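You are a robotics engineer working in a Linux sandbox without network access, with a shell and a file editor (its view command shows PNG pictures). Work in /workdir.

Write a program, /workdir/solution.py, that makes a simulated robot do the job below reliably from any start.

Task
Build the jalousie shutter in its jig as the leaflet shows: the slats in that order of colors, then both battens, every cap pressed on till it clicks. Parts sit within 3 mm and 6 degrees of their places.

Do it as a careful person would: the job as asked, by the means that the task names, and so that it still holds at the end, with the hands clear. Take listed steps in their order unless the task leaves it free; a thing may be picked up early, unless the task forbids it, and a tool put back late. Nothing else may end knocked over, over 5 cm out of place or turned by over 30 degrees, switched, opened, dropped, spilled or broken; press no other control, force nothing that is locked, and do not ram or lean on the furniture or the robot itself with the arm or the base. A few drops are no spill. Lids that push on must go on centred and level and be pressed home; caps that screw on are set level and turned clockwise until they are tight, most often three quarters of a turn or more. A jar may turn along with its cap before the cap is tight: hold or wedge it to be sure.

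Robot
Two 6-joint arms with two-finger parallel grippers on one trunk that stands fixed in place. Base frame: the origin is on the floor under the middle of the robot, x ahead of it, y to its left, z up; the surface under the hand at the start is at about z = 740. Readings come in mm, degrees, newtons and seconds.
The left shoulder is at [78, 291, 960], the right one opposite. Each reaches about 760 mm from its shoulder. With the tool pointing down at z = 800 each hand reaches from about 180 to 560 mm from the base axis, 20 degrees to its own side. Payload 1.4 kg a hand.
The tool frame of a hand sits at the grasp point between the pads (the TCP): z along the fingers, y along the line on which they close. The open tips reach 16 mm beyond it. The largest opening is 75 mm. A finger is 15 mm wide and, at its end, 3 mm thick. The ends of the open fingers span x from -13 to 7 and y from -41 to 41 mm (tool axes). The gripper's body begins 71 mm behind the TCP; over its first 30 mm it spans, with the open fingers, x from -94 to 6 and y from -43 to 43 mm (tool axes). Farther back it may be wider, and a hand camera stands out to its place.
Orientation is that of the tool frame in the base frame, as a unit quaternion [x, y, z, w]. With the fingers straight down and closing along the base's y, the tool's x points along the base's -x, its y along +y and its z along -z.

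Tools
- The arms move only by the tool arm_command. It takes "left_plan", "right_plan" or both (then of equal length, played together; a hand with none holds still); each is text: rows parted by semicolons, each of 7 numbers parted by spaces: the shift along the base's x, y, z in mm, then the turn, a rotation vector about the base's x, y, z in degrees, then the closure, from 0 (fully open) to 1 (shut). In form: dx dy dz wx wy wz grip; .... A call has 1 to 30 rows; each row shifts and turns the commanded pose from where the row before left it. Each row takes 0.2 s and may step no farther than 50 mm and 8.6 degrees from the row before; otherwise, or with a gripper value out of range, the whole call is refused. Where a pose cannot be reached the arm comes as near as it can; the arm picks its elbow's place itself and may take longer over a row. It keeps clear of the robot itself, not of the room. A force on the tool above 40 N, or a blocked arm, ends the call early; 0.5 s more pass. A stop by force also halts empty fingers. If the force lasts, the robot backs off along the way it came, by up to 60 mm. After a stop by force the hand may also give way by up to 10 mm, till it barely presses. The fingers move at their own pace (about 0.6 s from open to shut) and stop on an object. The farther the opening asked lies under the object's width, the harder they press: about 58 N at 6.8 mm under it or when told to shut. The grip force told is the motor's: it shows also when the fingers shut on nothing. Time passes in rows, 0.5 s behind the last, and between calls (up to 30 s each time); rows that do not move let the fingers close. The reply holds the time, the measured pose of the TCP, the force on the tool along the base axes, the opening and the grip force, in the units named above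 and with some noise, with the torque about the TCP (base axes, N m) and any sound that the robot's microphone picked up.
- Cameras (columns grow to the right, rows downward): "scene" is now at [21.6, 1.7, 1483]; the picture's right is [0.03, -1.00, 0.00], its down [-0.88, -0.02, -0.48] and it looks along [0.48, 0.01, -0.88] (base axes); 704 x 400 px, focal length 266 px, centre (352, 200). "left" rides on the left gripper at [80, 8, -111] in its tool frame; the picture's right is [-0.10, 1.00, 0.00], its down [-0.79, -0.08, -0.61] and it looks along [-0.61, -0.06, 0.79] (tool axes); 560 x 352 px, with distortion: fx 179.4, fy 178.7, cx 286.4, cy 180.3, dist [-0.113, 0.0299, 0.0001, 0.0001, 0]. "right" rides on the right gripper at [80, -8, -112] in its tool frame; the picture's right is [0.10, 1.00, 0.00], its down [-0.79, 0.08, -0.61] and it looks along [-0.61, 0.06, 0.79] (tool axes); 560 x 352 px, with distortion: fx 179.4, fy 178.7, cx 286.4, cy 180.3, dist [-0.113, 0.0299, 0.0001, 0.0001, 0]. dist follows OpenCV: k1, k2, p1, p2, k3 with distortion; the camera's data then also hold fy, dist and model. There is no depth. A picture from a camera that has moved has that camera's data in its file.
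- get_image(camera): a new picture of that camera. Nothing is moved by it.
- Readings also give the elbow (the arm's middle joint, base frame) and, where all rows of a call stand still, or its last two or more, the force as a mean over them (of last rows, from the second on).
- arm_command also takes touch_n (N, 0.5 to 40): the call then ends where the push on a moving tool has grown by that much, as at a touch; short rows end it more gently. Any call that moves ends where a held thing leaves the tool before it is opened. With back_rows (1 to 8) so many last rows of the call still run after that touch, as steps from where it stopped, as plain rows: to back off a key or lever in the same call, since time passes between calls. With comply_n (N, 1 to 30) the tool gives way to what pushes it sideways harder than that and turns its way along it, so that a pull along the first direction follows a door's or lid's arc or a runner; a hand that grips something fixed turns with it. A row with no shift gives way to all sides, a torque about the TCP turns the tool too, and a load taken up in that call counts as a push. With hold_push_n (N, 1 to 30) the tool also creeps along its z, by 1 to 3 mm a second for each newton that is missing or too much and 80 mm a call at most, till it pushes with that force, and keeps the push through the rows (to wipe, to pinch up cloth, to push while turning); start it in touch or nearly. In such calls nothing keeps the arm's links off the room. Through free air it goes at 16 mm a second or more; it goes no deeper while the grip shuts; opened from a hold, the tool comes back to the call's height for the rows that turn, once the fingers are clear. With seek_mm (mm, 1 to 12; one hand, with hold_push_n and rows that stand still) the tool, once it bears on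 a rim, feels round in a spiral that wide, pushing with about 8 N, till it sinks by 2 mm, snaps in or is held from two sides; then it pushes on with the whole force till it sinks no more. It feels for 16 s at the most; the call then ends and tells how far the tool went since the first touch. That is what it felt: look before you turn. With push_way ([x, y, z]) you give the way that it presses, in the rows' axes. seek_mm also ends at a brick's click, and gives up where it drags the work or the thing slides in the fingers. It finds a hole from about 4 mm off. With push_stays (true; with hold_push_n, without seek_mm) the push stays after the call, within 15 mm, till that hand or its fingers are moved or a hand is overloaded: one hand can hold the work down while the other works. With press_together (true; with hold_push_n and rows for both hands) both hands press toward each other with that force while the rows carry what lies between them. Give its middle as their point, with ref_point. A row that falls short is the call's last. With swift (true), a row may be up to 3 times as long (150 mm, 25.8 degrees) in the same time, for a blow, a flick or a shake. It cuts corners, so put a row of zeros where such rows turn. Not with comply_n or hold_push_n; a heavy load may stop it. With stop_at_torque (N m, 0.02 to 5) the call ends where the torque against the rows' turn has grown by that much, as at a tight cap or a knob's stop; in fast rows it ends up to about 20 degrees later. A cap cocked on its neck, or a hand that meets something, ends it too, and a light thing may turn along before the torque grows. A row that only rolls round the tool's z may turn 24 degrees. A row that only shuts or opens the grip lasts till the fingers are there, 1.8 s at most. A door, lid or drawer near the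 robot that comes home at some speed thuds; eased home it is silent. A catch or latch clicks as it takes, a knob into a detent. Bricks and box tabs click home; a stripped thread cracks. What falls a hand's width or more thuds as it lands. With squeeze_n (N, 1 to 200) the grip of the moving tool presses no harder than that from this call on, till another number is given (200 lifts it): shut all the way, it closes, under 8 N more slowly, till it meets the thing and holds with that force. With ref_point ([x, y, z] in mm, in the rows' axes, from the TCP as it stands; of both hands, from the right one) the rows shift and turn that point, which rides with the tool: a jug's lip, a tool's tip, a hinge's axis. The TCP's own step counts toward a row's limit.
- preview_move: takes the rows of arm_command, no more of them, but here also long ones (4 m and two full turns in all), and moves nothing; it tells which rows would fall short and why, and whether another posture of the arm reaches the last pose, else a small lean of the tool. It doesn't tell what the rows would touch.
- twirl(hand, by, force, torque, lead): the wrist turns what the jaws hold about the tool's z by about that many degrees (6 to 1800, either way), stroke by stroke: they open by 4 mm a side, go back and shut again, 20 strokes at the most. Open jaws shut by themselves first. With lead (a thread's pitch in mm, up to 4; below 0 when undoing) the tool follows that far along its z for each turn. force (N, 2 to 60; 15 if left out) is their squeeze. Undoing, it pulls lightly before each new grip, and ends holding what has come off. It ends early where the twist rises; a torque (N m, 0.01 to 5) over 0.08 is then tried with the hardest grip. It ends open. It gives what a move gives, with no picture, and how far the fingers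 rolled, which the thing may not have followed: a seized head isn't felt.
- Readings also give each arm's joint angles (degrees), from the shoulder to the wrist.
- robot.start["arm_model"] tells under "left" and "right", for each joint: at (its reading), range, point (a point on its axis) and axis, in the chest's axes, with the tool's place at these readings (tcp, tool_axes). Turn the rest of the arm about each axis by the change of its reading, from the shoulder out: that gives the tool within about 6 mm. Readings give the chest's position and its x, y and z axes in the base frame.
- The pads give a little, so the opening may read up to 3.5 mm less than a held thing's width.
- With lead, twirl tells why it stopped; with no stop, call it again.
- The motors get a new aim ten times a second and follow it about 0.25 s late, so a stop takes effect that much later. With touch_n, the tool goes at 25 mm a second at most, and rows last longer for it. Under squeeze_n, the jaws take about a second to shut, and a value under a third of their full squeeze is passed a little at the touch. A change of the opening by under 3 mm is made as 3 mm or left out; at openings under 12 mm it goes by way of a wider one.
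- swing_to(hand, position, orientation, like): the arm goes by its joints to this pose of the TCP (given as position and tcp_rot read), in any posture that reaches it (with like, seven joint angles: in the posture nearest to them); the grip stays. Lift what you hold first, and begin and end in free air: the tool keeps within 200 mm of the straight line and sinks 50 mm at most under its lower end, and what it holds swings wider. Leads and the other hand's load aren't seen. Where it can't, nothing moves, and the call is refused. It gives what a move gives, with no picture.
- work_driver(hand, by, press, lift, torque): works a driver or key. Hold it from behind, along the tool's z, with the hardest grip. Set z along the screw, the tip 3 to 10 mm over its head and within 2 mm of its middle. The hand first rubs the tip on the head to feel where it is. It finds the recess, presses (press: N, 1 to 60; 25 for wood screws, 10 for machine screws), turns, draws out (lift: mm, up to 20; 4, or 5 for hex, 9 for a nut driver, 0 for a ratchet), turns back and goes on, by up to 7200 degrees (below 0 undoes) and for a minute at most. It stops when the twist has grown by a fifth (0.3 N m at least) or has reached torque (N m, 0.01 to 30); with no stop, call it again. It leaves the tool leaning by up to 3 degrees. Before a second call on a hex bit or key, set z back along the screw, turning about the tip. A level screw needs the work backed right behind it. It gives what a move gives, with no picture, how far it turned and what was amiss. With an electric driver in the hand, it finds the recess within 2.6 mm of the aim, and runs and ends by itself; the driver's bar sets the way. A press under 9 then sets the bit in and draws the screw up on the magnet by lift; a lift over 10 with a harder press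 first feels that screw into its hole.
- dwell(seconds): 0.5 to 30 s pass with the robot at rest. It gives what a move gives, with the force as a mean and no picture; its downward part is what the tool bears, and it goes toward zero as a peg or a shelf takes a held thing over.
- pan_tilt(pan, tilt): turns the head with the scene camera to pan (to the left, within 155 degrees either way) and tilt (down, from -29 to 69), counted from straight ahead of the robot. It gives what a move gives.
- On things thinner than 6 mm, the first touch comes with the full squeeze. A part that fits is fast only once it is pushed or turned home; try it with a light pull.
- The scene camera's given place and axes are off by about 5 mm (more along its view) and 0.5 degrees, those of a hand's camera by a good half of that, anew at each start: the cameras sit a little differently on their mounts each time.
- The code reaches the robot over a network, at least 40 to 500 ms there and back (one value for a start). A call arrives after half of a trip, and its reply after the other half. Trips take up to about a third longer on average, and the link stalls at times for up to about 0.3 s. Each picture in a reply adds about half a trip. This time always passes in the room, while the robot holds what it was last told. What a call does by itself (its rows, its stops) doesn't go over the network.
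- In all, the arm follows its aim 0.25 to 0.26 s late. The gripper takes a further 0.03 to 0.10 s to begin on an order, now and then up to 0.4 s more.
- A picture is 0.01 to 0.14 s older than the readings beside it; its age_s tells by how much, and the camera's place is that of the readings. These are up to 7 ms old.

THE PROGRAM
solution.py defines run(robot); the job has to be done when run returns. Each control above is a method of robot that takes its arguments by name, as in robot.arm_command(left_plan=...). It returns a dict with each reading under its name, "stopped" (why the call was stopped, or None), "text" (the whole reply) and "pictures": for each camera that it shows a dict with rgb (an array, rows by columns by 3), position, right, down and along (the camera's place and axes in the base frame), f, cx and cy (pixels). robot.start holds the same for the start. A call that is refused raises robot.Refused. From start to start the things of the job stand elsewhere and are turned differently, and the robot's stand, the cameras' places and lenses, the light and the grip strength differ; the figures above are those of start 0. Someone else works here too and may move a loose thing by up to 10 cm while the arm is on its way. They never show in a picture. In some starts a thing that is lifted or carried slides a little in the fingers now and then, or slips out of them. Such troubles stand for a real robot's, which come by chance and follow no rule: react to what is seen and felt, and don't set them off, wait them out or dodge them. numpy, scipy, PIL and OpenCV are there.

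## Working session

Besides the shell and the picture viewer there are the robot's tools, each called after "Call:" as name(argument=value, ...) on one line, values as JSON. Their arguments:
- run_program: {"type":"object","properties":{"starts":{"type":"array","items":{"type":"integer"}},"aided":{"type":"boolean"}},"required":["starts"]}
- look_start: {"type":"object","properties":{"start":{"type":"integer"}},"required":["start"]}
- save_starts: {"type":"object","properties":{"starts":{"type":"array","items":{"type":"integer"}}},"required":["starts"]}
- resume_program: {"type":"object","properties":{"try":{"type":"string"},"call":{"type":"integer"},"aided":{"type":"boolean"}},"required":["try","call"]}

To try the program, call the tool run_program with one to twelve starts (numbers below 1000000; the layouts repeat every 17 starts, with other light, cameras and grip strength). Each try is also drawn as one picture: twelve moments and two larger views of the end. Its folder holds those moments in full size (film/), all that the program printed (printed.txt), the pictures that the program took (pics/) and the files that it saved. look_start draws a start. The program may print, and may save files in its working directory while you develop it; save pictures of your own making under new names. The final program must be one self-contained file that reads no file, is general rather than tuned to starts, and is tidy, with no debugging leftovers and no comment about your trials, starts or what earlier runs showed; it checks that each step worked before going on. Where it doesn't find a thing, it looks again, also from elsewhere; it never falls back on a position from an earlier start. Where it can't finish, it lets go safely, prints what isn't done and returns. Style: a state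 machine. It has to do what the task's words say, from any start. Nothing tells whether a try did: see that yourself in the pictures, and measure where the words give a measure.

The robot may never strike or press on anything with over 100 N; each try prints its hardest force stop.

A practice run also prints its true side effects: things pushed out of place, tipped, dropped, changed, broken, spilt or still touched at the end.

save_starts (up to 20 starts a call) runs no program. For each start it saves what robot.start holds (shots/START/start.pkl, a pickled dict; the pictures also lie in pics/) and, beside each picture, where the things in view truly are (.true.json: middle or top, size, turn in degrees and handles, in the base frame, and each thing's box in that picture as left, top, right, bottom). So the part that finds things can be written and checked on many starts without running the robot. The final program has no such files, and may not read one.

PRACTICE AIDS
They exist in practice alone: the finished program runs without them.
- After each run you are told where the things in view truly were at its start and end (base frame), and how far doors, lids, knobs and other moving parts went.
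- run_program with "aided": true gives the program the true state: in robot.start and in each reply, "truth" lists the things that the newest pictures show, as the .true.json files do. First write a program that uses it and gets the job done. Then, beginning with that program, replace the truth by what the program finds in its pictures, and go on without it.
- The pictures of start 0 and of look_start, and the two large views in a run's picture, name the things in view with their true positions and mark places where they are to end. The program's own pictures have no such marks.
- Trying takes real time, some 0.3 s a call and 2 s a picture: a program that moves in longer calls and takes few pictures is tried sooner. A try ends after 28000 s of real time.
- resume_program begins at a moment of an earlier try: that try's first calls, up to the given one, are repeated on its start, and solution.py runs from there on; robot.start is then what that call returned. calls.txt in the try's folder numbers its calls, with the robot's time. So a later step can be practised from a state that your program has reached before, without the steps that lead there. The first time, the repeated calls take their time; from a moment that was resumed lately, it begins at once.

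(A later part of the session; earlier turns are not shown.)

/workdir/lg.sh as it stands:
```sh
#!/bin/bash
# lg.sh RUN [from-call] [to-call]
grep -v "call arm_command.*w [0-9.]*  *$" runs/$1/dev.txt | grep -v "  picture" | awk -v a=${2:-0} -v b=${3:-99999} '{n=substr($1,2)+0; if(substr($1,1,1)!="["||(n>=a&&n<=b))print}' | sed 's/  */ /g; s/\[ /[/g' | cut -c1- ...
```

Call:
run_program(starts=[0,8,10,11,13,14,15,16], aided=true)

```text
start 0: the program ran to its end; ended at 1840 s after 666 calls; force stops 0; side effects: none; picture: runs/021_start0/film.png
truly, at the start (base frame, mm): blue slat middle [510.0, 336.0, 771.0], turned -79.0 degrees; yellow slat middle [481.0, 493.0, 771.0], turned -79.0 degrees; red slat middle [503.0, 375.0, 771.0], turned -79.0 degrees; yellow slat middle [518.0, 297.0, 771.0], turned -79.0 degrees; blue slat middle [488.0, 454.0, 771.0], turned -79.0 degrees; red slat middle [495.0, 415.0, 771.0], turned -79.0 degrees; green batten middle [579.0, -150.0, 744.0], turned -6.0 degrees; green batten middle [600.0, -235.0, 744.0], turned 0.0 degrees; brass dome cap middle [488.0, -429.0, 747.0], turned -158.0 degrees; brass dome cap middle [440.0, -284.0, 747.0], turned 88.0 degrees; brass dome cap middle [265.0, -111.0, 747.0], turned -110.0 degrees; brass dome cap middle [533.0, -291.0, 747.0], turned -156.0 degrees; shutter frame middle [545.0, 80.0, 773.0], turned -90.0 degrees; slat holder middle [499.0, 395.0, 751.0], turned -79.0 degrees
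truly, at the end (base frame, mm): blue slat middle [546.0, 170.0, 765.0], turned -90.0 degrees; yellow slat middle [545.0, 62.0, 765.0], turned -90.0 degrees; red slat middle [544.0, -10.0, 765.0], turned -90.0 degrees; yellow slat middle [545.0, 134.0, 765.0], turned -90.0 degrees; blue slat middle [546.0, 26.0, 765.0], turned -90.0 degrees; red slat middle [546.0, 98.0, 765.0], turned -90.0 degrees; green batten middle [462.0, 80.0, 792.0], turned 90.0 degrees; green batten middle [628.0, 79.0, 792.0], turned -90.0 degrees; brass dome cap middle [462.0, -30.0, 803.0], turned -112.0 degrees; brass dome cap middle [463.0, 190.0, 803.0], turned 84.0 degrees; brass dome cap middle [628.0, 189.0, 803.0], turned -44.0 degrees; brass dome cap middle [627.0, -31.0, 803.0], turned 178.0 degrees; slat holder middle [499.0, 395.0, 751.0], turned -79.0 degrees; yellow fork post middle [600.0, -725.0, 835.0], turned -90.0 degrees
insert: the far batten does not go in
present: the hand has no room with the part as it sits
insert: the near batten does not go in
press: cap 1 does not go over its pin
press: cap 2 does not go over its pin
press: cap 2 does not go over its pin
press: cap 4 does not click
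the shutter is built
real 2896 s, robot 1840 s, calls 666

start 8: the program ran to its end; ended at 1813 s after 607 calls; force stops 0; side effects: none; picture: runs/021_start8/film.png
truly, at the start (base frame, mm): blue slat middle [545.0, 359.0, 771.0], turned -103.0 degrees; yellow slat middle [580.0, 515.0, 771.0], turned -103.0 degrees; red slat middle [554.0, 398.0, 771.0], turned -103.0 degrees; yellow slat middle [536.0, 320.0, 771.0], turned -103.0 degrees; blue slat middle [571.0, 476.0, 771.0], turned -103.0 degrees; red slat middle [563.0, 437.0, 771.0], turned -103.0 degrees; green batten middle [660.0, -173.0, 744.0], turned -2.0 degrees; green batten middle [668.0, -309.0, 744.0], turned 22.0 degrees; brass dome cap middle [355.0, -200.0, 747.0], turned -159.0 degrees; brass dome cap middle [292.0, -320.0, 747.0], turned -150.0 degrees; brass dome cap middle [295.0, -77.0, 747.0], turned 88.0 degrees; brass dome cap middle [460.0, -341.0, 747.0], turned 77.0 degrees; shutter frame middle [545.0, 80.0, 773.0], turned -90.0 degrees; slat holder middle [558.0, 417.0, 751.0], turned -103.0 degrees
truly, at the end (base frame, mm): blue slat middle [543.0, 171.0, 765.0], turned -90.0 degrees; yellow slat middle [545.0, 63.0, 765.0], turned -90.0 degrees; red slat middle [544.0, -9.0, 765.0], turned -90.0 degrees; yellow slat middle [544.0, 135.0, 765.0], turned -90.0 degrees; blue slat middle [544.0, 27.0, 765.0], turned -90.0 degrees; red slat middle [544.0, 99.0, 765.0], turned 90.0 degrees; green batten middle [627.0, 80.0, 792.0], turned 90.0 degrees; green batten middle [462.0, 79.0, 792.0], turned 90.0 degrees; brass dome cap middle [462.0, -30.0, 803.0], turned 118.0 degrees; brass dome cap middle [462.0, 190.0, 803.0], turned -149.0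 degrees; brass dome cap middle [627.0, 190.0, 803.0], turned -174.0 degrees; brass dome cap middle [627.0, -30.0, 803.0], turned 52.0 degrees; slat holder middle [558.0, 417.0, 751.0], turned -103.0 degrees; yellow fork post middle [600.0, -725.0, 835.0], turned -90.0 degrees
pick: stopped in row 5 (left hand): the held thing left the tool; the commanded pose is now the measured one
pick: stopped in row 8 (left hand): the held thing left the tool; the commanded pose is now the measured one
insert: slat 4 does not go in
insert: slat 4 does not go in
insert: the hand has no room with the part as it sits
align: the part is not seen in the hand
align: the part is not seen in the hand
press: cap 3 does not go over its pin
present: the part is not seen in the hand
the shutter is built
real 2904 s, robot 1813 s, calls 607

start 10: the program ran to its end; ended at 1985 s after 760 calls; force stops 1, the hardest at 47 N; side effects: none; picture: runs/021_start10/film.png
truly, at the start (base frame, mm): blue slat middle [463.0, 342.0, 771.0], turned -113.0 degrees; yellow slat middle [525.0, 489.0, 771.0], turned -113.0 degrees; red slat middle [478.0, 378.0, 771.0], turned -113.0 degrees; yellow slat middle [447.0, 305.0, 771.0], turned -113.0 degrees; blue slat middle [509.0, 452.0, 771.0], turned -113.0 degrees; red slat middle [494.0, 415.0, 771.0], turned -113.0 degrees; green batten middle [488.0, -152.0, 744.0], turned 3.0 degrees; green batten middle [667.0, -218.0, 744.0], turned -179.0 degrees; brass dome cap middle [425.0, -424.0, 747.0], turned -160.0 degrees; brass dome cap middle [540.0, -348.0, 747.0], turned -6.0 degrees; brass dome cap middle [612.0, -314.0, 747.0], turned 119.0 degrees; brass dome cap middle [340.0, -300.0, 747.0], turned -44.0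 degrees; shutter frame middle [545.0, 80.0, 773.0], turned -90.0 degrees; slat holder middle [486.0, 397.0, 751.0], turned -113.0 degrees
truly, at the end (base frame, mm): blue slat middle [546.0, 171.0, 765.0], turned -90.0 degrees; yellow slat middle [545.0, 63.0, 765.0], turned -90.0 degrees; red slat middle [545.0, 99.0, 765.0], turned -90.0 degrees; yellow slat middle [545.0, 135.0, 765.0], turned -90.0 degrees; blue slat middle [545.0, 27.0, 765.0], turned -90.0 degrees; red slat middle [545.0, -9.0, 765.0], turned -90.0 degrees; green batten middle [628.0, 80.0, 792.0], turned -90.0 degrees; green batten middle [463.0, 80.0, 792.0], turned -91.0 degrees; brass dome cap middle [425.0, -424.0, 747.0], turned -160.0 degrees; brass dome cap middle [540.0, -348.0, 747.0], turned -6.0 degrees; brass dome cap middle [628.0, -30.0, 803.0], turned 160.0 degrees; brass dome cap middle [322.0, 1.0, 747.0], turned 61.0 degrees; slat holder middle [486.0, 397.0, 751.0], turned -113.0 degrees; yellow fork post middle [600.0, -725.0, 835.0], turned -90.0 degrees
press: cap 2 does not go over its pin
press: cap 2 does not go over its pin
align: stopped in row 16 (left hand): the force on the tool passed its limit at 47 N (the readings are from after the stop); the commanded pose is now the measured one
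align: the left arm cannot reach its pose
present: the hand has no room with the part as it sits
present: the hand has no room with the part as it sits
pick: the part is not where it was seen
align: the left arm cannot reach its pose
not done: cap 2, cap 3, cap 4
real 3336 s, robot 1984 s, calls 760

start 11: the program ran to its end; ended at 1341 s after 527 calls; force stops 0; side effects: none; picture: runs/021_start11/film.png
truly, at the start (base frame, mm): blue slat middle [392.0, 436.0, 771.0], turned -96.0 degrees; yellow slat middle [409.0, 595.0, 771.0], turned -96.0 degrees; red slat middle [396.0, 476.0, 771.0], turned -96.0 degrees; yellow slat middle [388.0, 396.0, 771.0], turned -96.0 degrees; blue slat middle [404.0, 555.0, 771.0], turned -96.0 degrees; red slat middle [400.0, 516.0, 771.0], turned -96.0 degrees; green batten middle [704.0, -19.0, 744.0], turned 3.0 degrees; green batten middle [499.0, -319.0, 744.0], turned -86.0 degrees; brass dome cap middle [535.0, -95.0, 747.0], turned -2.0 degrees; brass dome cap middle [351.0, -273.0, 747.0], turned 92.0 degrees; brass dome cap middle [559.0, -172.0, 747.0], turned -96.0 degrees; brass dome cap middle [439.0, -142.0, 747.0], turned -12.0 degrees; slat holder middle [398.0, 496.0, 751.0], turned -96.0 degrees; shutter frame middle [545.0, 180.0, 773.0], turned -90.0 degrees; yellow fork post middle [600.0, -625.0, 835.0], turned -90.0 degrees; yellow fork post middle [600.0, -685.0, 835.0], turned -90.0 degrees
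truly, at the end (base frame, mm): blue slat middle [543.0, 271.0, 765.0], turned -90.0 degrees; yellow slat middle [544.0, 163.0, 765.0], turned -90.0 degrees; red slat middle [544.0, 199.0, 765.0], turned -90.0 degrees; yellow slat middle [544.0, 235.0, 765.0], turned -90.0 degrees; blue slat middle [544.0, 127.0, 765.0], turned -90.0 degrees; red slat middle [544.0, 91.0, 765.0], turned -90.0 degrees; green batten middle [461.0, 180.0, 792.0], turned 90.0 degrees; green batten middle [627.0, 181.0, 792.0], turned -90.0 degrees; brass dome cap middle [627.0, 290.0, 803.0], turned 32.0 degrees; brass dome cap middle [462.0, 290.0, 803.0], turned 97.0 degrees; brass dome cap middle [462.0, 70.0, 803.0], turned -66.0 degrees; slat holder middle [398.0, 496.0, 751.0], turned -96.0 degrees; yellow fork post middle [600.0, -625.0, 835.0], turned -90.0 degrees; yellow fork post middle [600.0, -685.0, 835.0], turned -90.0 degrees; post holder middle [600.0, -715.0, 758.0], turned -90.0 degrees
present: the right arm finds no free way
present: the right arm finds no free way
present: the part is not seen in the hand
present: the part is not seen in the hand
the shutter is built
real 2222 s, robot 1341 s, calls 527

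start 13: the program ran to its end; ended at 1224 s after 498 calls; force stops 0; side effects: none; picture: runs/021_start13/film.png
truly, at the start (base frame, mm): blue slat middle [433.0, 368.0, 771.0], turned -120.0 degrees; yellow slat middle [513.0, 506.0, 771.0], turned -120.0 degrees; red slat middle [453.0, 402.0, 771.0], turned -120.0 degrees; yellow slat middle [413.0, 333.0, 771.0], turned -120.0 degrees; blue slat middle [493.0, 471.0, 771.0], turned -120.0 degrees; red slat middle [473.0, 437.0, 771.0], turned -120.0 degrees; green batten middle [558.0, -186.0, 744.0], turned 1.0 degrees; green batten middle [483.0, -284.0, 744.0], turned 1.0 degrees; brass dome cap middle [319.0, -41.0, 747.0], turned 3.0 degrees; brass dome cap middle [597.0, -375.0, 747.0], turned -167.0 degrees; brass dome cap middle [328.0, -112.0, 747.0], turned 44.0 degrees; brass dome cap middle [446.0, -379.0, 747.0], turned -91.0 degrees; shutter frame middle [545.0, 80.0, 773.0], turned -90.0 degrees; slat holder middle [463.0, 419.0, 751.0], turned -120.0 degrees
truly, at the end (base frame, mm): blue slat middle [545.0, 171.0, 765.0], turned -90.0 degrees; yellow slat middle [544.0, 63.0, 765.0], turned -90.0 degrees; red slat middle [544.0, -9.0, 765.0], turned -90.0 degrees; yellow slat middle [544.0, 135.0, 765.0], turned -90.0 degrees; blue slat middle [544.0, 27.0, 765.0], turned -90.0 degrees; red slat middle [544.0, 99.0, 765.0], turned -90.0 degrees; green batten middle [462.0, 80.0, 792.0], turned 90.0 degrees; green batten middle [626.0, 80.0, 792.0], turned 90.0 degrees; brass dome cap middle [463.0, 190.0, 803.0], turned 69.0 degrees; brass dome cap middle [462.0, -30.0, 803.0], turned 23.0 degrees; slat holder middle [463.0, 419.0, 751.0], turned -120.0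 degrees; yellow fork post middle [600.0, -725.0, 835.0], turned -90.0 degrees
press: cap 2 does not go over its pin
press: cap 2 does not go over its pin
the shutter is built
real 2011 s, robot 1224 s, calls 498

start 14: the program ran to its end; ended at 1215 s after 433 calls; force stops 0; side effects: none; picture: runs/021_start14/film.png
truly, at the start (base frame, mm): blue slat middle [516.0, 359.0, 771.0], turned -85.0 degrees; yellow slat middle [502.0, 519.0, 771.0], turned -85.0 degrees; red slat middle [513.0, 399.0, 771.0], turned -85.0 degrees; yellow slat middle [519.0, 319.0, 771.0], turned -85.0 degrees; blue slat middle [506.0, 479.0, 771.0], turned -85.0 degrees; red slat middle [509.0, 439.0, 771.0], turned -85.0 degrees; green batten middle [585.0, -145.0, 744.0], turned 0.0 degrees; green batten middle [485.0, -230.0, 744.0], turned -2.0 degrees; brass dome cap middle [504.0, -104.0, 747.0], turned 72.0 degrees; brass dome cap middle [398.0, -286.0, 747.0], turned 11.0 degrees; brass dome cap middle [591.0, -104.0, 747.0], turned 162.0 degrees; brass dome cap middle [535.0, -314.0, 747.0], turned -148.0 degrees; slat holder middle [511.0, 419.0, 751.0], turned -85.0 degrees
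truly, at the end (base frame, mm): blue slat middle [546.0, 171.0, 765.0], turned -90.0 degrees; yellow slat middle [545.0, 62.0, 765.0], turned -90.0 degrees; red slat middle [546.0, 99.0, 765.0], turned -90.0 degrees; yellow slat middle [545.0, 135.0, 765.0], turned -90.0 degrees; blue slat middle [544.0, 27.0, 765.0], turned -90.0 degrees; red slat middle [545.0, -9.0, 765.0], turned -90.0 degrees; green batten middle [462.0, 81.0, 792.0], turned 90.0 degrees; green batten middle [628.0, 80.0, 792.0], turned -90.0 degrees; brass dome cap middle [462.0, -30.0, 803.0], turned 43.0 degrees; brass dome cap middle [628.0, 190.0, 803.0], turned 39.0 degrees; brass dome cap middle [463.0, 190.0, 803.0], turned 166.0 degrees; brass dome cap middle [627.0, -30.0, 803.0], turned -83.0 degrees; slat holder middle [511.0, 419.0, 751.0], turned -85.0 degrees; yellow fork post middle [600.0, -725.0, 835.0], turned -90.0 degrees
the shutter is built
real 1930 s, robot 1215 s, calls 433

start 15: the program ran to its end; ended at 1662 s after 621 calls; force stops 0; side effects: none; picture: runs/021_start15/film.png
truly, at the start (base frame, mm): blue slat middle [515.0, 318.0, 771.0], turned -91.0 degrees; yellow slat middle [517.0, 478.0, 771.0], turned -91.0 degrees; red slat middle [515.0, 358.0, 771.0], turned -91.0 degrees; yellow slat middle [515.0, 278.0, 771.0], turned -91.0 degrees; blue slat middle [516.0, 438.0, 771.0], turned -91.0 degrees; red slat middle [516.0, 398.0, 771.0], turned -91.0 degrees; green batten middle [589.0, -181.0, 744.0], turned 4.0 degrees; green batten middle [641.0, -248.0, 744.0], turned 3.0 degrees; brass dome cap middle [365.0, -36.0, 747.0], turned 40.0 degrees; brass dome cap middle [374.0, -316.0, 747.0], turned 38.0 degrees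; brass dome cap middle [396.0, -230.0, 747.0], turned 40.0 degrees; brass dome cap middle [431.0, -232.0, 747.0], turned 1.0 degrees; slat holder middle [516.0, 378.0, 751.0], turned -91.0 degrees; shutter frame middle [595.0, 30.0, 773.0], turned -90.0 degrees
truly, at the end (base frame, mm): blue slat middle [595.0, 121.0, 765.0], turned -90.0 degrees; yellow slat middle [596.0, 13.0, 765.0], turned 90.0 degrees; red slat middle [596.0, -59.0, 765.0], turned 90.0 degrees; yellow slat middle [596.0, 85.0, 765.0], turned -90.0 degrees; blue slat middle [596.0, -23.0, 765.0], turned 90.0 degrees; red slat middle [596.0, 49.0, 765.0], turned 90.0 degrees; green batten middle [678.0, 30.0, 792.0], turned 90.0 degrees; green batten middle [513.0, 31.0, 792.0], turned 90.0 degrees; brass dome cap middle [513.0, 140.0, 803.0], turned 40.0 degrees; brass dome cap middle [513.0, -80.0, 803.0], turned -48.0 degrees; slat holder middle [516.0, 378.0, 751.0], turned -91.0 degrees
insert: slat 4 does not go in
insert: the far batten does not go in
insert: the far batten does not go in
align: the right arm cannot reach its pose
present: the hand has no room with the part as it sits
present: the hand has no room with the part as it sits
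the shutter is built
real 2683 s, robot 1662 s, calls 621

start 16: the program ran to its end; ended at 1421 s after 535 calls; force stops 0; side effects: none; picture: runs/021_start16/film.png
truly, at the start (base frame, mm): blue slat middle [459.0, 305.0, 771.0], turned -96.0 degrees; yellow slat middle [475.0, 464.0, 771.0], turned -96.0 degrees; red slat middle [463.0, 344.0, 771.0], turned -96.0 degrees; yellow slat middle [455.0, 265.0, 771.0], turned -96.0 degrees; blue slat middle [471.0, 424.0, 771.0], turned -96.0 degrees; red slat middle [467.0, 384.0, 771.0], turned -96.0 degrees; green batten middle [744.0, -195.0, 744.0], turned -1.0 degrees; green batten middle [550.0, -292.0, 744.0], turned -172.0 degrees; brass dome cap middle [581.0, -446.0, 747.0], turned -20.0 degrees; brass dome cap middle [413.0, -394.0, 747.0], turned 104.0 degrees; brass dome cap middle [511.0, -411.0, 747.0], turned 136.0 degrees; brass dome cap middle [362.0, -71.0, 747.0], turned -29.0 degrees; slat holder middle [465.0, 364.0, 751.0], turned -96.0 degrees; shutter frame middle [595.0, 30.0, 773.0], turned -90.0 degrees
truly, at the end (base frame, mm): blue slat middle [596.0, 121.0, 765.0], turned -90.0 degrees; yellow slat middle [596.0, 13.0, 765.0], turned -90.0 degrees; red slat middle [596.0, -59.0, 765.0], turned -90.0 degrees; yellow slat middle [597.0, 85.0, 765.0], turned -90.0 degrees; blue slat middle [596.0, -23.0, 765.0], turned 90.0 degrees; red slat middle [596.0, 49.0, 765.0], turned -90.0 degrees; green batten middle [513.0, 30.0, 792.0], turned 90.0 degrees; green batten middle [678.0, 31.0, 792.0], turned -90.0 degrees; brass dome cap middle [678.0, -79.0, 803.0], turned -8.0 degrees; brass dome cap middle [513.0, 141.0, 803.0], turned -129.0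 degrees; brass dome cap middle [513.0, -79.0, 803.0], turned 179.0 degrees; brass dome cap middle [678.0, 141.0, 803.0], turned 45.0 degrees; slat holder middle [458.0, 365.0, 751.0], turned -97.0 degrees
press: cap 2 does not go over its pin
press: cap 4 does not go over its pin
the shutter is built
real 2372 s, robot 1421 s, calls 535
```

```bash
cd /workdir; grep "PRINT\|STATE" runs/021_start10/dev.txt | sed 's/ [0-9]*s\/[0-9]*s\]/]/' | awk '/cap 2/{f=1} f' | cut -c1-110 | tr '\n' ';' | sed 's/STATE //g' | cut -c1-5000; python3 tmp/capsum.py cap 021_start10
```

```text
[399] choose cap 2 right;[399] pick cap 2 left;[408] carry cap 2 left;[408] present cap 2 left;[413] align cap 2 left;[416] press cap 2 left;[417] PRINT press: cap 2 does not go over its pin;[417] recover cap 2 left;[419] carry cap 2 left;[419] present cap 2 left;[426] align cap 2 left;[435] press cap 2 left;[436] PRINT press: cap 2 does not go over its pin;[436] recover cap 2 left;[438] carry cap 2 left;[438] present cap 2 left;[445] align cap 2 left;[450] PRINT align: stopped in row 16 (left hand): the force on the tool passed its limit at 47 N (the readings;[450] recover cap 2 left;[452] carry cap 2 left;[452] relay cap 2 left;[452] put_aside cap 2 left;[460] survey cap 2 left;[463] choose cap 2 left;[463] pick cap 2 left;[472] carry cap 2 left;[472] present cap 2 left;[477] align cap 2 left;[480] PRINT align: the left arm cannot reach its pose;[480] recover cap 2 left;[481] carry cap 2 left;[481] present cap 2 left;[487] PRINT present: the hand has no room with the part as it sits;[487] recover cap 2 left;[488] carry cap 2 left;[488] present cap 2 left;[494] PRINT present: the hand has no room with the part as it sits;[494] recover cap 2 left;[494] carry cap 2 left;[494] relay cap 2 left;[494] put_aside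 cap 2 left;[501] survey cap 2 left;[504] choose cap 2 left;[504] pick cap 2 left;[513] carry cap 2 left;[513] present cap 2 left;[518] PRINT present: the hand has no room with the part as it sits;[518] recover cap 2 left;[518] carry cap 2 left;[518] relay cap 2 left;[518] set_down the table left;[525] survey the table left;[527] choose cap 2 left;[527] pick cap 2 left;[530] PRINT pick: the part is not where it was seen;[530] recover cap 2 left;[530] survey cap 2 left;[533] choose cap 2 left;[533] pick cap 2 left;[542] carry cap 2 left;[542] present cap 2 left;[547] align cap 2 left;[553] press cap 2 left;[554] PRINT press: cap 2 does not go over its pin;[554] recover cap 2 left;[556] carry cap 2 left;[556] present cap 2 left;[563] align cap 2 left;[571] press cap 2 left;[572] PRINT press: cap 2 does not go over its pin;[572] recover cap 2 left;[573] carry cap 2 left;[573] present cap 2 left;[580] align cap 2 left;[591] press cap 2 left;[592] PRINT press: cap 2 does not go over its pin;[592] recover cap 2 left;[593] carry cap 2 left;[593] relay cap 2 left;[593] set_down the table left;[600] survey the table left;[603] choose cap 2 left;[603] pick cap 2 left;[611] carry cap 2 left;[611] present cap 2 left;[616] align cap 2 left;[639] press cap 2 left;[640] PRINT press: cap 2 does not go over its pin;[640] recover cap 2 left;[641] carry cap 2 left;[641] present cap 2 left;[648] align cap 2 left;[654] press cap 2 left;[655] PRINT press: cap 2 does not go over its pin;[655] recover cap 2 left;[656] carry cap 2 left;[656] present cap 2 left;[663] align cap 2 left;[674] PRINT align: the left arm cannot reach its pose;[674] recover cap 2 left;[675] carry cap 2 left;[675] relay cap 2 left;[675] set_down the table left;[682] survey the table left;[684] choose cap 2 left;[684] pick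 cap 2 left;[693] carry cap 2 left;[693] present cap 2 left;[698] align cap 2 left;[713] press cap 2 left;[714] PRINT press: cap 2 does not go over its pin;[714] recover cap 2 left;[715] carry cap 2 left;[715] present cap 2 left;[722] align cap 2 left;[748] press cap 2 left;[749] PRINT press: cap 2 does not go over its pin;[749] give_up cap 2 left;[760] PRINT not done: cap 2, cap 3, cap 4;
start10 cap 1 r f237 0.87 [(20,20),(15,19)] pin (16,17) (9,12) err [1.2 -0. 0.4] lag 1.5
start10 cap 2 l f251 0.81 [(15,20),(19,22)] pin (10,10) (9,10) err [0.9 -0.1 0.4] lag 4.62 es not go over its pin
start10 cap 2 l f260 0.83 [(15,22),(19,21)] pin (17,17) (16,17) err [0.2 -0.4 0.5] lag 4.31 es not go over its pin
start10 cap 2 l f330 0.86 [(14,15),(17,18)] pin (16,17) (10,13) err [0.6 0.4 2. ] lag 8.07 es not go over its pin
start10 cap 2 l f339 0.61 [(3,9),(19,19)] pin (12,12) (6,8) err [-0.5 -0.2 2.4] lag 7.83 es not go over its pin
start10 cap 2 l f355 0.59 [(7,13),(17,18)] pin (11,13) (7,10) err [0.3 0.4 2.3] lag 8.08 es not go over its pin
start10 cap 2 l f379 0.65 [(9,14),(15,18)] pin (8,17) (7,7) err [0.4 -0.5 2.3] lag 7.69 es not go over its pin
start10 cap 2 l f388 0.66 [(8,16),(16,18)] pin (15,17) (4,5) err [-0.1 -0.5 2.3] lag 8.25 es not go over its pin
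start10 cap 2 l f429 0.67 [(6,11),(15,18)] pin (11,12) (7,9) err [-0.3 -0.4 3.3] lag 9.41 es not go over its pin
start10 cap 2 l f448 0.57 [(7,16),(20,20)] pin (15,17) (7,8) err [0.4 0.1 2.8] lag 8.39 es not go over its pin
```

```bash
cd /workdir; ./lg.sh 021_start10 399 460 | grep -v " Frame n\| Pin n" | sed 's/ sd .*//; s/ [0-9]*s\/[0-9]*s\]/]/' | cut -c1-190
```

```text
[399] stock br[-6, -428, 7] br[-205, -382, 7] br[-119, -505, 7]
[399] STATE choose cap 2 right
[399] chose left [343. -299. 747.] pad [0. 0. 2.] z [0.72 0. -0.69] cost [2.9]
[399] STATE pick cap 2 left
[402] f239 Cap n=26 share=1.00 merit=1.00 [(26, 26)] moved [-0.47 -0.08 -0.13 0. -0. -0.01]
[402] locate True [-205.5 -381.8 6.9] truth err [-0.5 -1.8 -0.1]
[402] f240 Cap n=24 share=1.00 merit=1.00 [(24, 24)] moved [-0.55 -1.31 0.12 0. -0.01 0.01]
[402] locate True [-6.2 -428.9 7.1] truth err [-1.2 -0.9 0.1]
[402] f241 Cap n=26 share=1.00 merit=1.00 [(26, 26)] moved [-2.02 -0.85 -0.17 -0.01 -0. 0. ]
[402] locate True [-120.7 -506.2 6.8] truth err [-0.7 -2.2 -0.2]
[404] settled left [-0.56 -0.56 1.71 -0.29 0.04 -0.03] q [67. 67. 54. 7. 91. 3.]
[405] f242 Cap n=26 share=1.00 merit=1.00 [(26, 26)] moved [0.27 -0.19 0.19 -0. -0. 0. ]
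[405] locate True [-205.3 -381.9 7.1] truth err [-0.3 -1.9 0.1]
[406] settled left [-0.65 -0.38 0.4 -0.35 -0.05 -0.01] q [67. 70. 54. 4. 91. 3.]
[408] line end left [-0.75 0.91 -2.27 0.68 0.14 0.36]
[408] STATE carry cap 2 left
[408] STATE present cap 2 left
[413] f247 Cap n=36 share=0.97 merit=0.90 [(12, 16), (20, 21)] moved [-2.6 -0.21 0.91 -0.23 -0.47 -0.01]
[413] locate True [80.6 110.4 99.3] truth err [0.6 -0.6 1.3] in berth axes [-1.9 0.39 36.35 -0.22 -0.48 0.04]
[413] STATE align cap 2 left
[414] settled left [-0.33 0.7 -1.09 0.19 0.52 -0.01] q [15. 44. 88. 0. 105. 17.]
[416] f251 Cap n=37 share=0.88 merit=0.81 [(15, 20), (19, 22)] moved [0.16 0.08 -0.78 0.01 -0.05 -0.01]
[416] locate True [81.9 109.9 72.4] truth err [0.9 -0.1 0.4] in berth axes [-0.65 -0.08 9.37 0.1 0.36 -0.06]
[416] STATE press cap 2 left
[417] line end left [0.6 0.66 4.62 -0.06 -0.09 0.35]
[417] PRINT press: cap 2 does not go over its pin
[417] STATE recover cap 2 left
[418] line end right [0.61 0.86 2.89 -0.2 -0.22 0.15]
[419] line end left [-0.73 1.1 -1.34 0.24 0.4 0.37]
[419] STATE carry cap 2 left
[419] STATE present cap 2 left
[426] f256 Cap n=41 share=1.00 merit=1.00 [(20, 20), (21, 21)] moved [-0.01 -0.03 0.72 -0.11 -0.35 -0.02]
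[426] locate True [83.2 107.9 97.5] truth err [0.2 -0.1 1.5] in berth axes [0.65 -2.08 34.53 -0.27 -0.62 -0.48]
[426] STATE align cap 2 left
[428] settled left [0.33 0.12 0.5 -0.05 -0.25 -0.03] q [11. 42. 92. -4. 90. 1.]
[430] f260 Cap n=38 share=0.88 merit=0.83 [(15, 22), (19, 21)] moved [0.26 -0.01 -0.61 -0.14 -0.02 -0.02]
[430] locate True [82.2 108.6 74.5] truth err [0.2 -0.4 0.5] in berth axes [-0.27 -1.41 11.55 -0.28 -0.32 -0.07]
[435] settled left [0.16 -0.55 0.52 0.03 0.14 0.15] q [11. 42. 91. -3. 90. 2.]
[435] STATE press cap 2 left
[436] line end left [1.02 -0.64 4.31 -0.03 -0.52 -0.22]
[436] PRINT press: cap 2 does not go over its pin
[436] STATE recover cap 2 left
[437] line end right [2.39 2.9 3.07 0.19 -0.63 0.17]
[438] line end left [-0.08 1.12 -0.91 0.24 0.16 -0.18]
[438] STATE carry cap 2 left
[438] STATE present cap 2 left
[445] f265 Cap n=37 share=0.90 merit=0.76 [(17, 21), (20, 20)] moved [-0.26 0.01 1.12 0.08 0.24 0. ]
[445] locate True [80.9 110.5 96.4] truth err [-0.1 -0.5 1.4] in berth axes [-1.57 0.53 33.43 0.06 0.54 0.12]
[445] STATE align cap 2 left
[447] settled left [-0.61 0.24 -1.06 -0.01 -0.1 0.03] q [13. 43. 91. -4. 95. 7.]
[449] f269 Cap n=23 share=0.56 merit=0.38 [(4, 20), (19, 21)] moved [0.06 0.02 -0.74 -0.06 -0.02 0. ]
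[449] f270 Cap n=18 share=0.58 merit=0.40 [(11, 12), (7, 19)] moved [0.54 -0.04 1.12 -0.14 1.65 -0.03]
[449] f271 Cap n=26 share=0.70 merit=0.48 [(9, 20), (17, 17)] moved [1.71 -0.18 -1.68 3.15 29.56 -0.26]
[449] locate True [84.6 109.6 71.8] truth err [2.6 -0.4 -0.2] in berth axes [2.09 -0.42 8.8 2.96 29.37 -0.21]
[450] call arm_command left 27 F [-8.6, 1.3, 17.1] w 14.4 stopped in row 16 (left hand): the force on the tool passed its limit at 47 N (the readings are from after the stop); the commande
[450] PRINT align: stopped in row 16 (left hand): the force on the tool passed its limit at 47 N (the readings are from after the stop); the commanded pose is now the measured one
[450] STATE recover cap 2 left
[451] call arm_command right 3 F [0.3, -0.8, -1.0] w 74.9 ['stops so far: 1, the hardest at 47 N']
[451] line end right [0.39 1.43 -0.05 -0.51 0.4 -0.04]
[452] call arm_command left 13 F [-9.9, 1.2, 1.0] w 14.4 ['stops so far: 1, the hardest at 47 N']
[452] line end left [-2.84 -0.33 -9.6 -0.15 1.09 -0.21]
[452] STATE carry cap 2 left
[452] STATE relay cap 2 left
[452] STATE put_aside cap 2 left
[453] call arm_command right 30 F [2.4, -1.7, -1.3] w 74.9 ['stops so far: 1, the hardest at 47 N']
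[454] call arm_command right 2 F [1.7, -1.0, 0.2] w 74.9 ['stops so far: 1, the hardest at 47 N']
[455] call swing_to left 1 F [0.3, 0.1, -5.8] w 14.4 ['stops so far: 1, the hardest at 47 N']
[456] call arm_command left 23 F [-3.6, 7.0, 3.1] w 14.4 ['stops so far: 1, the hardest at 47 N']
[457] call arm_command left 8 F [0.6, 0.8, 3.4] w 14.4 ['stops so far: 1, the hardest at 47 N']
[457] settled left [0.57 0.03 -0.26 0.26 0.18 -0.06] q [59. 55. 86. -17. 100. 10.]
[458] call arm_command left 8 F [-3.5, 5.5, 3.6] w 14.4 ['stops so far: 1, the hardest at 47 N']
[458] line end left [0.73 -0.29 1.17 -0.26 -0.36 -0.03]
[459] call arm_command left 4 F [-1.6, 3.9, 2.3] w 23.4 ['stops so far: 1, the hardest at 47 N']
[460] call arm_command left 7 F [4.5, -6.6, -4.3] w 23.4 ['stops so far: 1, the hardest at 47 N']
[460] line end left [0.18 -0.74 0.11 -0.2 -0.15 0.15]
[460] STATE survey cap 2 left
```

```bash
cd /workdir; cat ovz.py; python3 ovz.py 021_start10 251 260 330 388
```

```text
import cv2,numpy as np,sys
# ovz.py run fNNN ... [run fNNN ...] -> tmp/z.png ; crops around the marked points
out=[]; S=330
for a in sys.argv[1:]:
    if '_' in a: run=a; continue
    im=cv2.imread(f'runs/{run}/ov/f{int(a):03d}.jpg'); h=704 if im.shape[1]==1120 else 800
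    for k in range(im.shape[0]//h):
        v=im[k*h:(k+1)*h]; b,g,r=[v[...,i].astype(int) for i in range(3)]
        m=((g>190)&(r<110)&(b<110))|((r>190)&(b>190)&(g<110)); m[:24]=0
        ys,xs=np.nonzero(m)
        if len(xs)<3: c=cv2.resize(v,(S,S))
        else:
            x0,x1=np.percentile(xs,(1,99)); y0,y1=np.percentile(ys,(1,99)); s=int(max(x1-x0,y1-y0,70)/2+22); cx,cy=int((x0+x1)/2),int((y0+y1)/2)
            p=cv2.copyMakeBorder(v,s,s,s,s,cv2.BORDER_CONSTANT); c=cv2.resize(p[cy:cy+2*s,cx:cx+2*s],(S,S),interpolation=cv2.INTER_CUBIC)
        cv2.putText(c,f'{run[9:]}:{a}.{k}',(3,14),0,.5,(0,255,255),1); out.append(c)
cols=min(len(out),4 if len(out)>6 or len(out)==4 else 3); out+=[out[0]*0]*(-len(out)%cols)
cv2.imwrite('tmp/z.png',np.vstack([np.hstack(out[i:i+cols]) for i in range(0,len(out),cols)]))
```

```bash
cd /workdir; python3 ovz.py 021_start10 251 260 269 271 330 388
```

```text
(no output)
```

View /workdir/tmp/z.png

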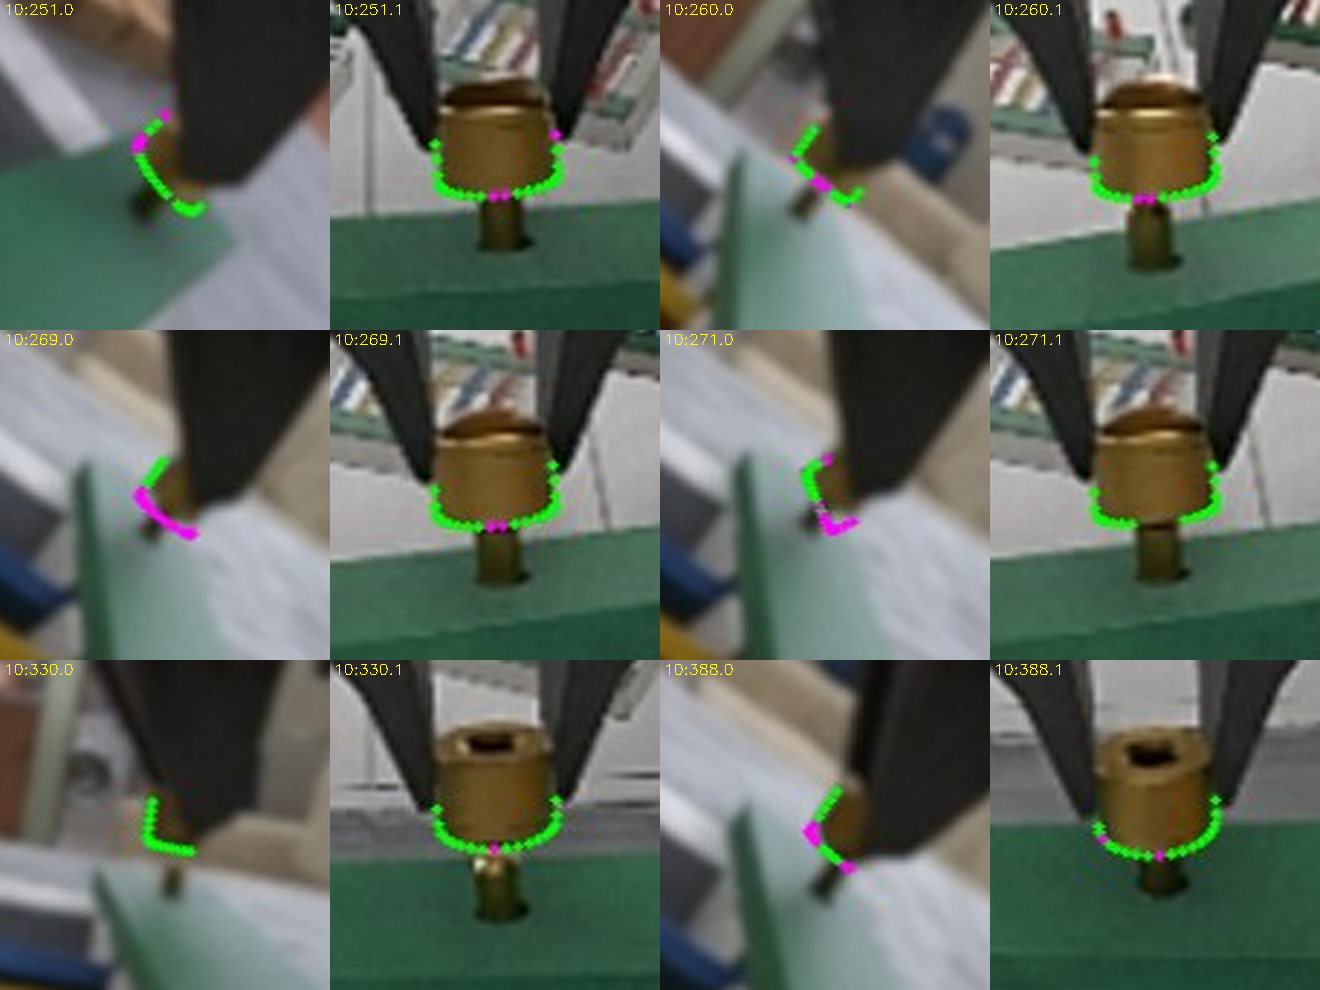

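```bash
cd /workdir; python3 tmp/capsum.py cap 021_start0 021_start8 021_start11 021_start13 021_start14 021_start15 021_start16 | cut -c1-130; for r in runs/01[4-9]_start* runs/021_start*; do awk -v r=$r '/STATE pick/{s=$0} /PRINT.*(held thing left|left the fingers)/{print r, s, $0}' $r/dev.txt | sed 's/ [0-9]*s\/[0-9]*s\]/]/g' | cut -c1-110; done
```

```text
start0 cap 1 r f252 0.57 [(17,23),(16,19)] pin (17,17) (10,11) err [1.1 0.8 0.1] lag 5.64 es not go over its pin
start0 cap 1 r f262 0.43/0.54/0.69 [(15,22),(16,19)] pin (12,13) (8,10) err [0.4 -0.2 0.9] lag 2.48
start0 cap 2 l f276 0.82 [(17,22),(17,19)] pin (11,11) (5,6) err [-0.1 0.4 0.1] lag 5.45 es not go over its pin
start0 cap 2 l f285 0.70 [(17,19),(14,19)] pin (16,17) (9,10) err [-0.1 0.8 1.2] lag 5.7 es not go over its pin
start0 cap 2 l f299 0.60 [(16,21),(14,19)] pin (17,17) (8,10) err [-0.4 0.7 1. ] lag 5.57 es not go over its pin
start0 cap 2 l f314 0.69 [(15,20),(16,17)] pin (10,11) (7,8) err [-0.9 0.2 0.5] lag 5.74 es not go over its pin
start0 cap 2 l f324 0.59 [(9,19),(12,16)] pin (17,17) (6,8) err [-0. 0.7 1.4] lag 1.69
start0 cap 3 r f337 0.39/0.43/0.41 [(10,21),(9,13)] pin (13,13) (3,5) err [0.3 0.8 0.6] lag 1.72
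start0 cap 4 r f363 0.42/0.51/0.51 [(15,25),(11,12)] pin (13,17) (11,12) err [6.8 10.4 -2.2] lag -0.74 cap 4 does not click
start0 cap 4 r f376 0.46/0.51/0.57 [(11,20),(18,19)] pin (13,15) (9,10) err [0.4 1.3 -0.2] lag 1.83
start8 cap 1 r f280 0.78 [(18,23),(16,19)] pin (17,17) (10,10) err [0.8 -0.2 -0.2] lag 2.22
start8 cap 2 l f317 0.70 [(14,21),(14,17)] pin (13,15) (4,6) err [0.2 -0. 0.3] lag 1.77
start8 cap 3 r f334 0.36/0.45/0.45 [(11,22),(9,16)] pin (12,13) (5,6) err [0.4 -0.7 -0. ] lag 7.86 es not go over its pin
start8 cap 3 r f347 0.33/0.33/0.39 [(9,23),(7,13)] pin (6,15) (1,2) err [1.4 0.2 -0.5] lag 1.59
start8 cap 4 l f370 0.56 [(11,17),(16,20)] pin (9,9) (10,14) err [0.2 -0.2 0.7] lag 1.49
start11 cap 1 l f225 0.67 [(19,22),(15,19)] pin (10,10) (8,9) err [0. -0.2 0.3] lag 2.
start11 cap 2 l f244 0.78 [(22,23),(14,19)] pin (16,17) (8,9) err [1.2 0.4 0.9] lag 1.52
start11 cap 3 r f264 0.68 [(16,23),(10,13)] pin (9,10) (5,6) err [0.6 0.6 -0.1] lag 1.54
start11 cap 4 l f302 0.50/0.47/0.49 [(15,20),(11,18)] pin (17,17) (8,11) err [1.5 -0.2 0.2] lag 1.71
start13 cap 1 r f202 0.67 [(15,21),(14,17)] pin (17,17) (9,11) err [1.7 0.3 0.8] lag 1.46
start13 cap 2 l f215 0.84 [(18,21),(17,18)] pin (10,11) (7,8) err [0.3 -0.3 -0.1] lag 5.35 es not go over its pin
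start13 cap 2 l f224 0.80 [(18,18),(14,18)] pin (16,17) (8,9) err [0.6 0.4 0.5] lag 5.39 es not go over its pin
start13 cap 2 l f233 0.93 [(17,18),(17,18)] pin (15,17) (8,10) err [-0.4 0.1 1. ] lag 5.72 es not go over its pin
start13 cap 2 l f252 1.00 [(21,21),(15,15)] pin (17,17) (7,8) err [0.6 -0.2 0.7] lag 1.57
start13 cap 3 r f270 0.42/0.47/0.51 [(18,24),(9,15)] pin (15,15) (4,6) err [1. 0. -0.3] lag 1.51
start13 cap 4 l f286 0.68 [(23,25),(9,12)] pin (11,13) (3,5) err [0.6 -0.4 0.1] lag 1.01
start14 cap 1 r f214 0.82 [(23,24),(17,20)] pin (17,17) (17,17) err [-0.3 0.5 0.2] lag 1.55
start14 cap 2 l f227 0.85 [(16,22),(16,17)] pin (13,13) (12,13) err [-0.1 0.1 1. ] lag 1.77
start14 cap 3 r f242 0.72 [(15,22),(16,16)] pin (12,13) (5,7) err [-0.1 -0.4 0.5] lag 1.87
start14 cap 4 r f267 0.57 [(12,24),(16,18)] pin (15,17) (16,16) err [0.9 0.5 -0.2] lag 1.86
start15 cap 1 r f279 0.82 [(17,19),(17,20)] pin (9,11) (16,17) err [-0.3 -0.7 0.4] lag 1.37
start15 cap 2 l f299 0.91 [(23,23),(17,19)] pin (16,17) (17,17) err [-0.5 -1.2 0.4] lag 1.11
start15 cap 3 r f314 0.53/0.56/0.53 [(16,18),(10,16)] pin (10,11) (5,7) err [-0.8 -0.7 -0.1] lag 1.33
start15 cap 4 l f367 0.53/0.56/0.56 [(21,23),(8,15)] pin (10,15) (4,7) err [-0.3 -0.1 0.2] lag 1.17
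start16 cap 1 r f231 0.69 [(15,20),(19,20)] pin (15,17) (17,17) err [-0.3 -0.7 -0. ] lag 1.77
start16 cap 2 l f245 0.89 [(17,17),(16,18)] pin (15,16) (10,11) err [-0.2 -0.5 1. ] lag 6.44 es not go over its pin
start16 cap 2 l f262 0.90 [(18,18),(16,18)] pin (17,17) (11,12) err [0.4 -0.3 0.6] lag 1.48
start16 cap 3 r f279 0.40/0.47/0.47 [(16,25),(9,15)] pin (11,15) (3,7) err [0.2 -0.2 -0.8] lag 2.02
start16 cap 4 r f306 0.45/0.52/0.60 [(12,19),(14,16)] pin (11,12) (9,10) err [5.4 6.3 -2.8] lag 5.36 es not go over its pin
start16 cap 4 r f328 0.39/0.36/0.42 [(15,26),(7,10)] pin (6,8) (9,10) err [-0.6 0.2 0.2] lag 1.62
runs/015_start5 [317] STATE pick the far batten right [382] PRINT recover: stopped in row 1 (left hand): the h
runs/016_start4 [384] STATE pick the near batten right [392] PRINT pick: stopped in row 7 (right hand): the he
runs/019_start1 [323] STATE pick the near batten right [331] PRINT pick: stopped in row 5 (right hand): the he
runs/019_start4 [46] STATE pick slat 1 left [55] PRINT pick: stopped in row 9 (left hand): the held thing left
runs/019_start5 [319] STATE pick the near batten right [327] PRINT pick: stopped in row 7 (right hand): the he
runs/021_start8 [49] STATE pick slat 1 left [57] PRINT pick: stopped in row 5 (left hand): the held thing left
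runs/021_start8 [62] STATE pick slat 1 left [70] PRINT pick: stopped in row 8 (left hand): the held thing left
```

```bash
cd /workdir; ./lg.sh 021_start13 | grep -v " Frame n\| Pin n" | sed 's/ sd .*//; s/ [0-9]*s\/[0-9]*s\]/]/' | awk '/choose cap 2/{f=1} /choose cap 3/{f=0} f' | grep "chose\|STATE press\|settled\|line end\|PRINT\|berth axes" | cut -c1-170; cat tmp/x1.py | head -40
```

```text
[339] chose left [334. -100. 747.] pad [0. 0. 2.] z [0.57 0. -0.82] cost [1.99]
[343] settled left [-0.71 0.14 0.64 -0.36 0.23 -0.23] q [52. 42. 99. 10. 67. -31.]
[347] settled left [-0.43 -0.41 0.57 0.08 -0.12 0.05] q [52. 44. 99. 7. 68. -31.]
[349] line end left [0.27 0.11 0.8 0.17 0.09 -0.15]
[353] locate True [83.5 111.3 98.8] truth err [-0.5 0.3 -0.2] in berth axes [1.04 1.27 35.79 -0.04 -0.69 0.06]
[354] settled left [0.03 0.48 -0.4 -0.17 0.25 0.01] q [10. 52. 68. 24. 88. -0.]
[356] locate True [82.3 109.7 73.9] truth err [0.3 -0.3 -0.1] in berth axes [-0.17 -0.32 10.91 -0.1 0.13 -0.01]
[356] STATE press cap 2 left
[357] line end left [0.36 -0.49 5.35 -0.02 -0.56 0.19]
[357] PRINT press: cap 2 does not go over its pin
[358] line end left [-1.05 -0.7 1.81 -0.12 0.3 -0.28]
[365] locate True [81.8 109.1 97.9] truth err [-0.2 0.1 -0.1] in berth axes [-0.72 -0.88 34.94 -0.35 -0.62 -0.08]
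[366] settled left [-0.68 0.31 0.57 0.09 -0.06 0.03] q [12. 53. 67. 26. 96. 11.]
[368] locate True [81.6 110.4 75.5] truth err [0.6 0.4 0.5] in berth axes [-0.92 0.42 12.46 0.17 -0.06 0.11]
[373] settled left [-1.48 -1.03 -0.8 -0.13 -0.18 0.13] q [12. 52. 68. 25. 96. 11.]
[373] STATE press cap 2 left
[374] line end left [1. 1.07 5.39 0.32 -0.54 0.62]
[374] PRINT press: cap 2 does not go over its pin
[375] line end right [-0.47 1.5 2.79 0.06 -0.28 0.24]
[376] line end left [-0.47 -1.48 0.95 -0.24 0.3 0.01]
[383] locate True [82.7 109.6 96.7] truth err [0.7 -0.4 1.7] in berth axes [0.19 -0.38 33.72 0.39 0.24 -0.02]
[386] settled left [-0.01 -0.32 0.28 -0.17 -0.02 0.07] q [9. 53. 67. 26. 80. -11.]
[388] locate True [82.6 110.1 74. ] truth err [-0.4 0.1 1. ] in berth axes [0.06 0.05 11.03 -0.04 -0.05 -0.09]
[392] settled left [0.29 0.2 0.06 -0.23 -0.03 -0.09] q [9. 53. 66. 26. 80. -12.]
[392] STATE press cap 2 left
[393] line end left [0.03 -1.3 5.72 -0.57 -0.22 -0.3 ]
[393] PRINT press: cap 2 does not go over its pin
[394] line end right [2.64 2.28 4.21 0.51 -0.81 0.16]
[395] line end left [0.13 0.58 -0.36 0.38 0.1 0.26]
[399] settled left [-0.11 -0.47 0.4 0.11 -0.23 0.13] q [51. 43. 101. 4. 74. -22.]
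[400] line end left [-0.76 0.84 2.38 0.31 0.3 0.39]
[402] line end left [0.27 1.54 -1.08 0.24 0.23 -0.15]
[405] chose left [354. -85. 747.] pad [0. 0. 2.] z [0.5 0. -0.87] cost [2.07]
[409] settled left [1.48 -0.3 0.3 -0.23 0.1 0.1 ] q [49. 46. 89. 22. 67. -40.]
[411] settled left [0.04 0.22 -0.3 0.39 0.01 0.14] q [50. 48. 90. 20. 68. -40.]
[413] line end left [0.23 0.52 0.02 -0.14 0.02 -0.14]
[418] locate True [82.9 108.9 97.1] truth err [-0.1 -0.1 -0.9] in berth axes [0.41 -1.13 34.06 -0.58 -0.07 -0.17]
[419] settled left [-0.14 -0.46 -1. -0.17 -0.14 -0.4 ] q [11. 57. 58. 35. 92. 6.]
[421] locate True [83.3 109.1 74.9] truth err [0.3 0.1 0.9] in berth axes [0.79 -0.9 11.9 -0.16 -0.37 -0.43]
[426] settled left [0.03 0.84 0.46 -0.07 -0.07 0.14] q [11. 57. 58. 35. 92. 6.]
[428] locate True [82.6 110.8 74.7] truth err [0.6 -0.2 0.7] in berth axes [0.06 0.78 11.68 0. -0.17 0.1 ]
[433] settled left [1.69 0.63 -0.22 -0.18 -0.13 -0.02] q [11. 57. 57. 35. 92. 6.]
[433] STATE press cap 2 left
[434] line end left [0.44 -1.65 1.57 -0.35 -0.13 0.17]
[440] line end left [-2.33 0.47 -1.47 -0.21 0.38 0.37]

_press = Job.press
def press(self):
    crew, arm, berth = self.crew, self.arm, self.berth
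    k = int(berth.name[-1]); done = DEV.setdefault('x', set())
    if k in done: return _press(self)
    done.add(k)
    if k:
        mouth = self.aimed @ shift(z=-7.0)
        self.aimed = moved(mouth, np.r_[0, 0, 0, arm.tool()[:3, Y] * (-6, -9, -12, -6)[k - 1]]) @ shift(z=7.0)
        arm.settle(berth.short_of(self.aimed, berth.entry + 3) @ arm.grip, berth.way, 0.5)
        r = _press(self); _print('tilt', k, 'ok'); return r
    off = shift(3.0, 0, 0) if k == 2 else shift(0, -3.0, 0)
    arm.settle(off @ berth.short_of(self.aimed, berth.entry + 2) @ arm.grip, berth.way, 0.5)
    before = arm.tool()
    reply = crew.link.call('arm_command', **{f'{arm.name}_plan': '0 0 0 0 0 0 1'}, hold_push_n=25, seek_mm=5, push_way=[0, 0, -1])
    arm.restart(); arm.carry_part()
    _print('seek', k, difference(before, arm.tool()), [l for l in reply['text'].split('\n') if not l.startswith(('t:', 'left_', 'right_', 'chest', 'head'))], reply[arm.name + '_force'])
    crew.look(crew.other(arm)); crew.look(arm)
    if not crew.link.clicked: raise Trouble('no click')
    self.accept(); crew.let_go(arm)
    return self.survey
Job.press = press
```

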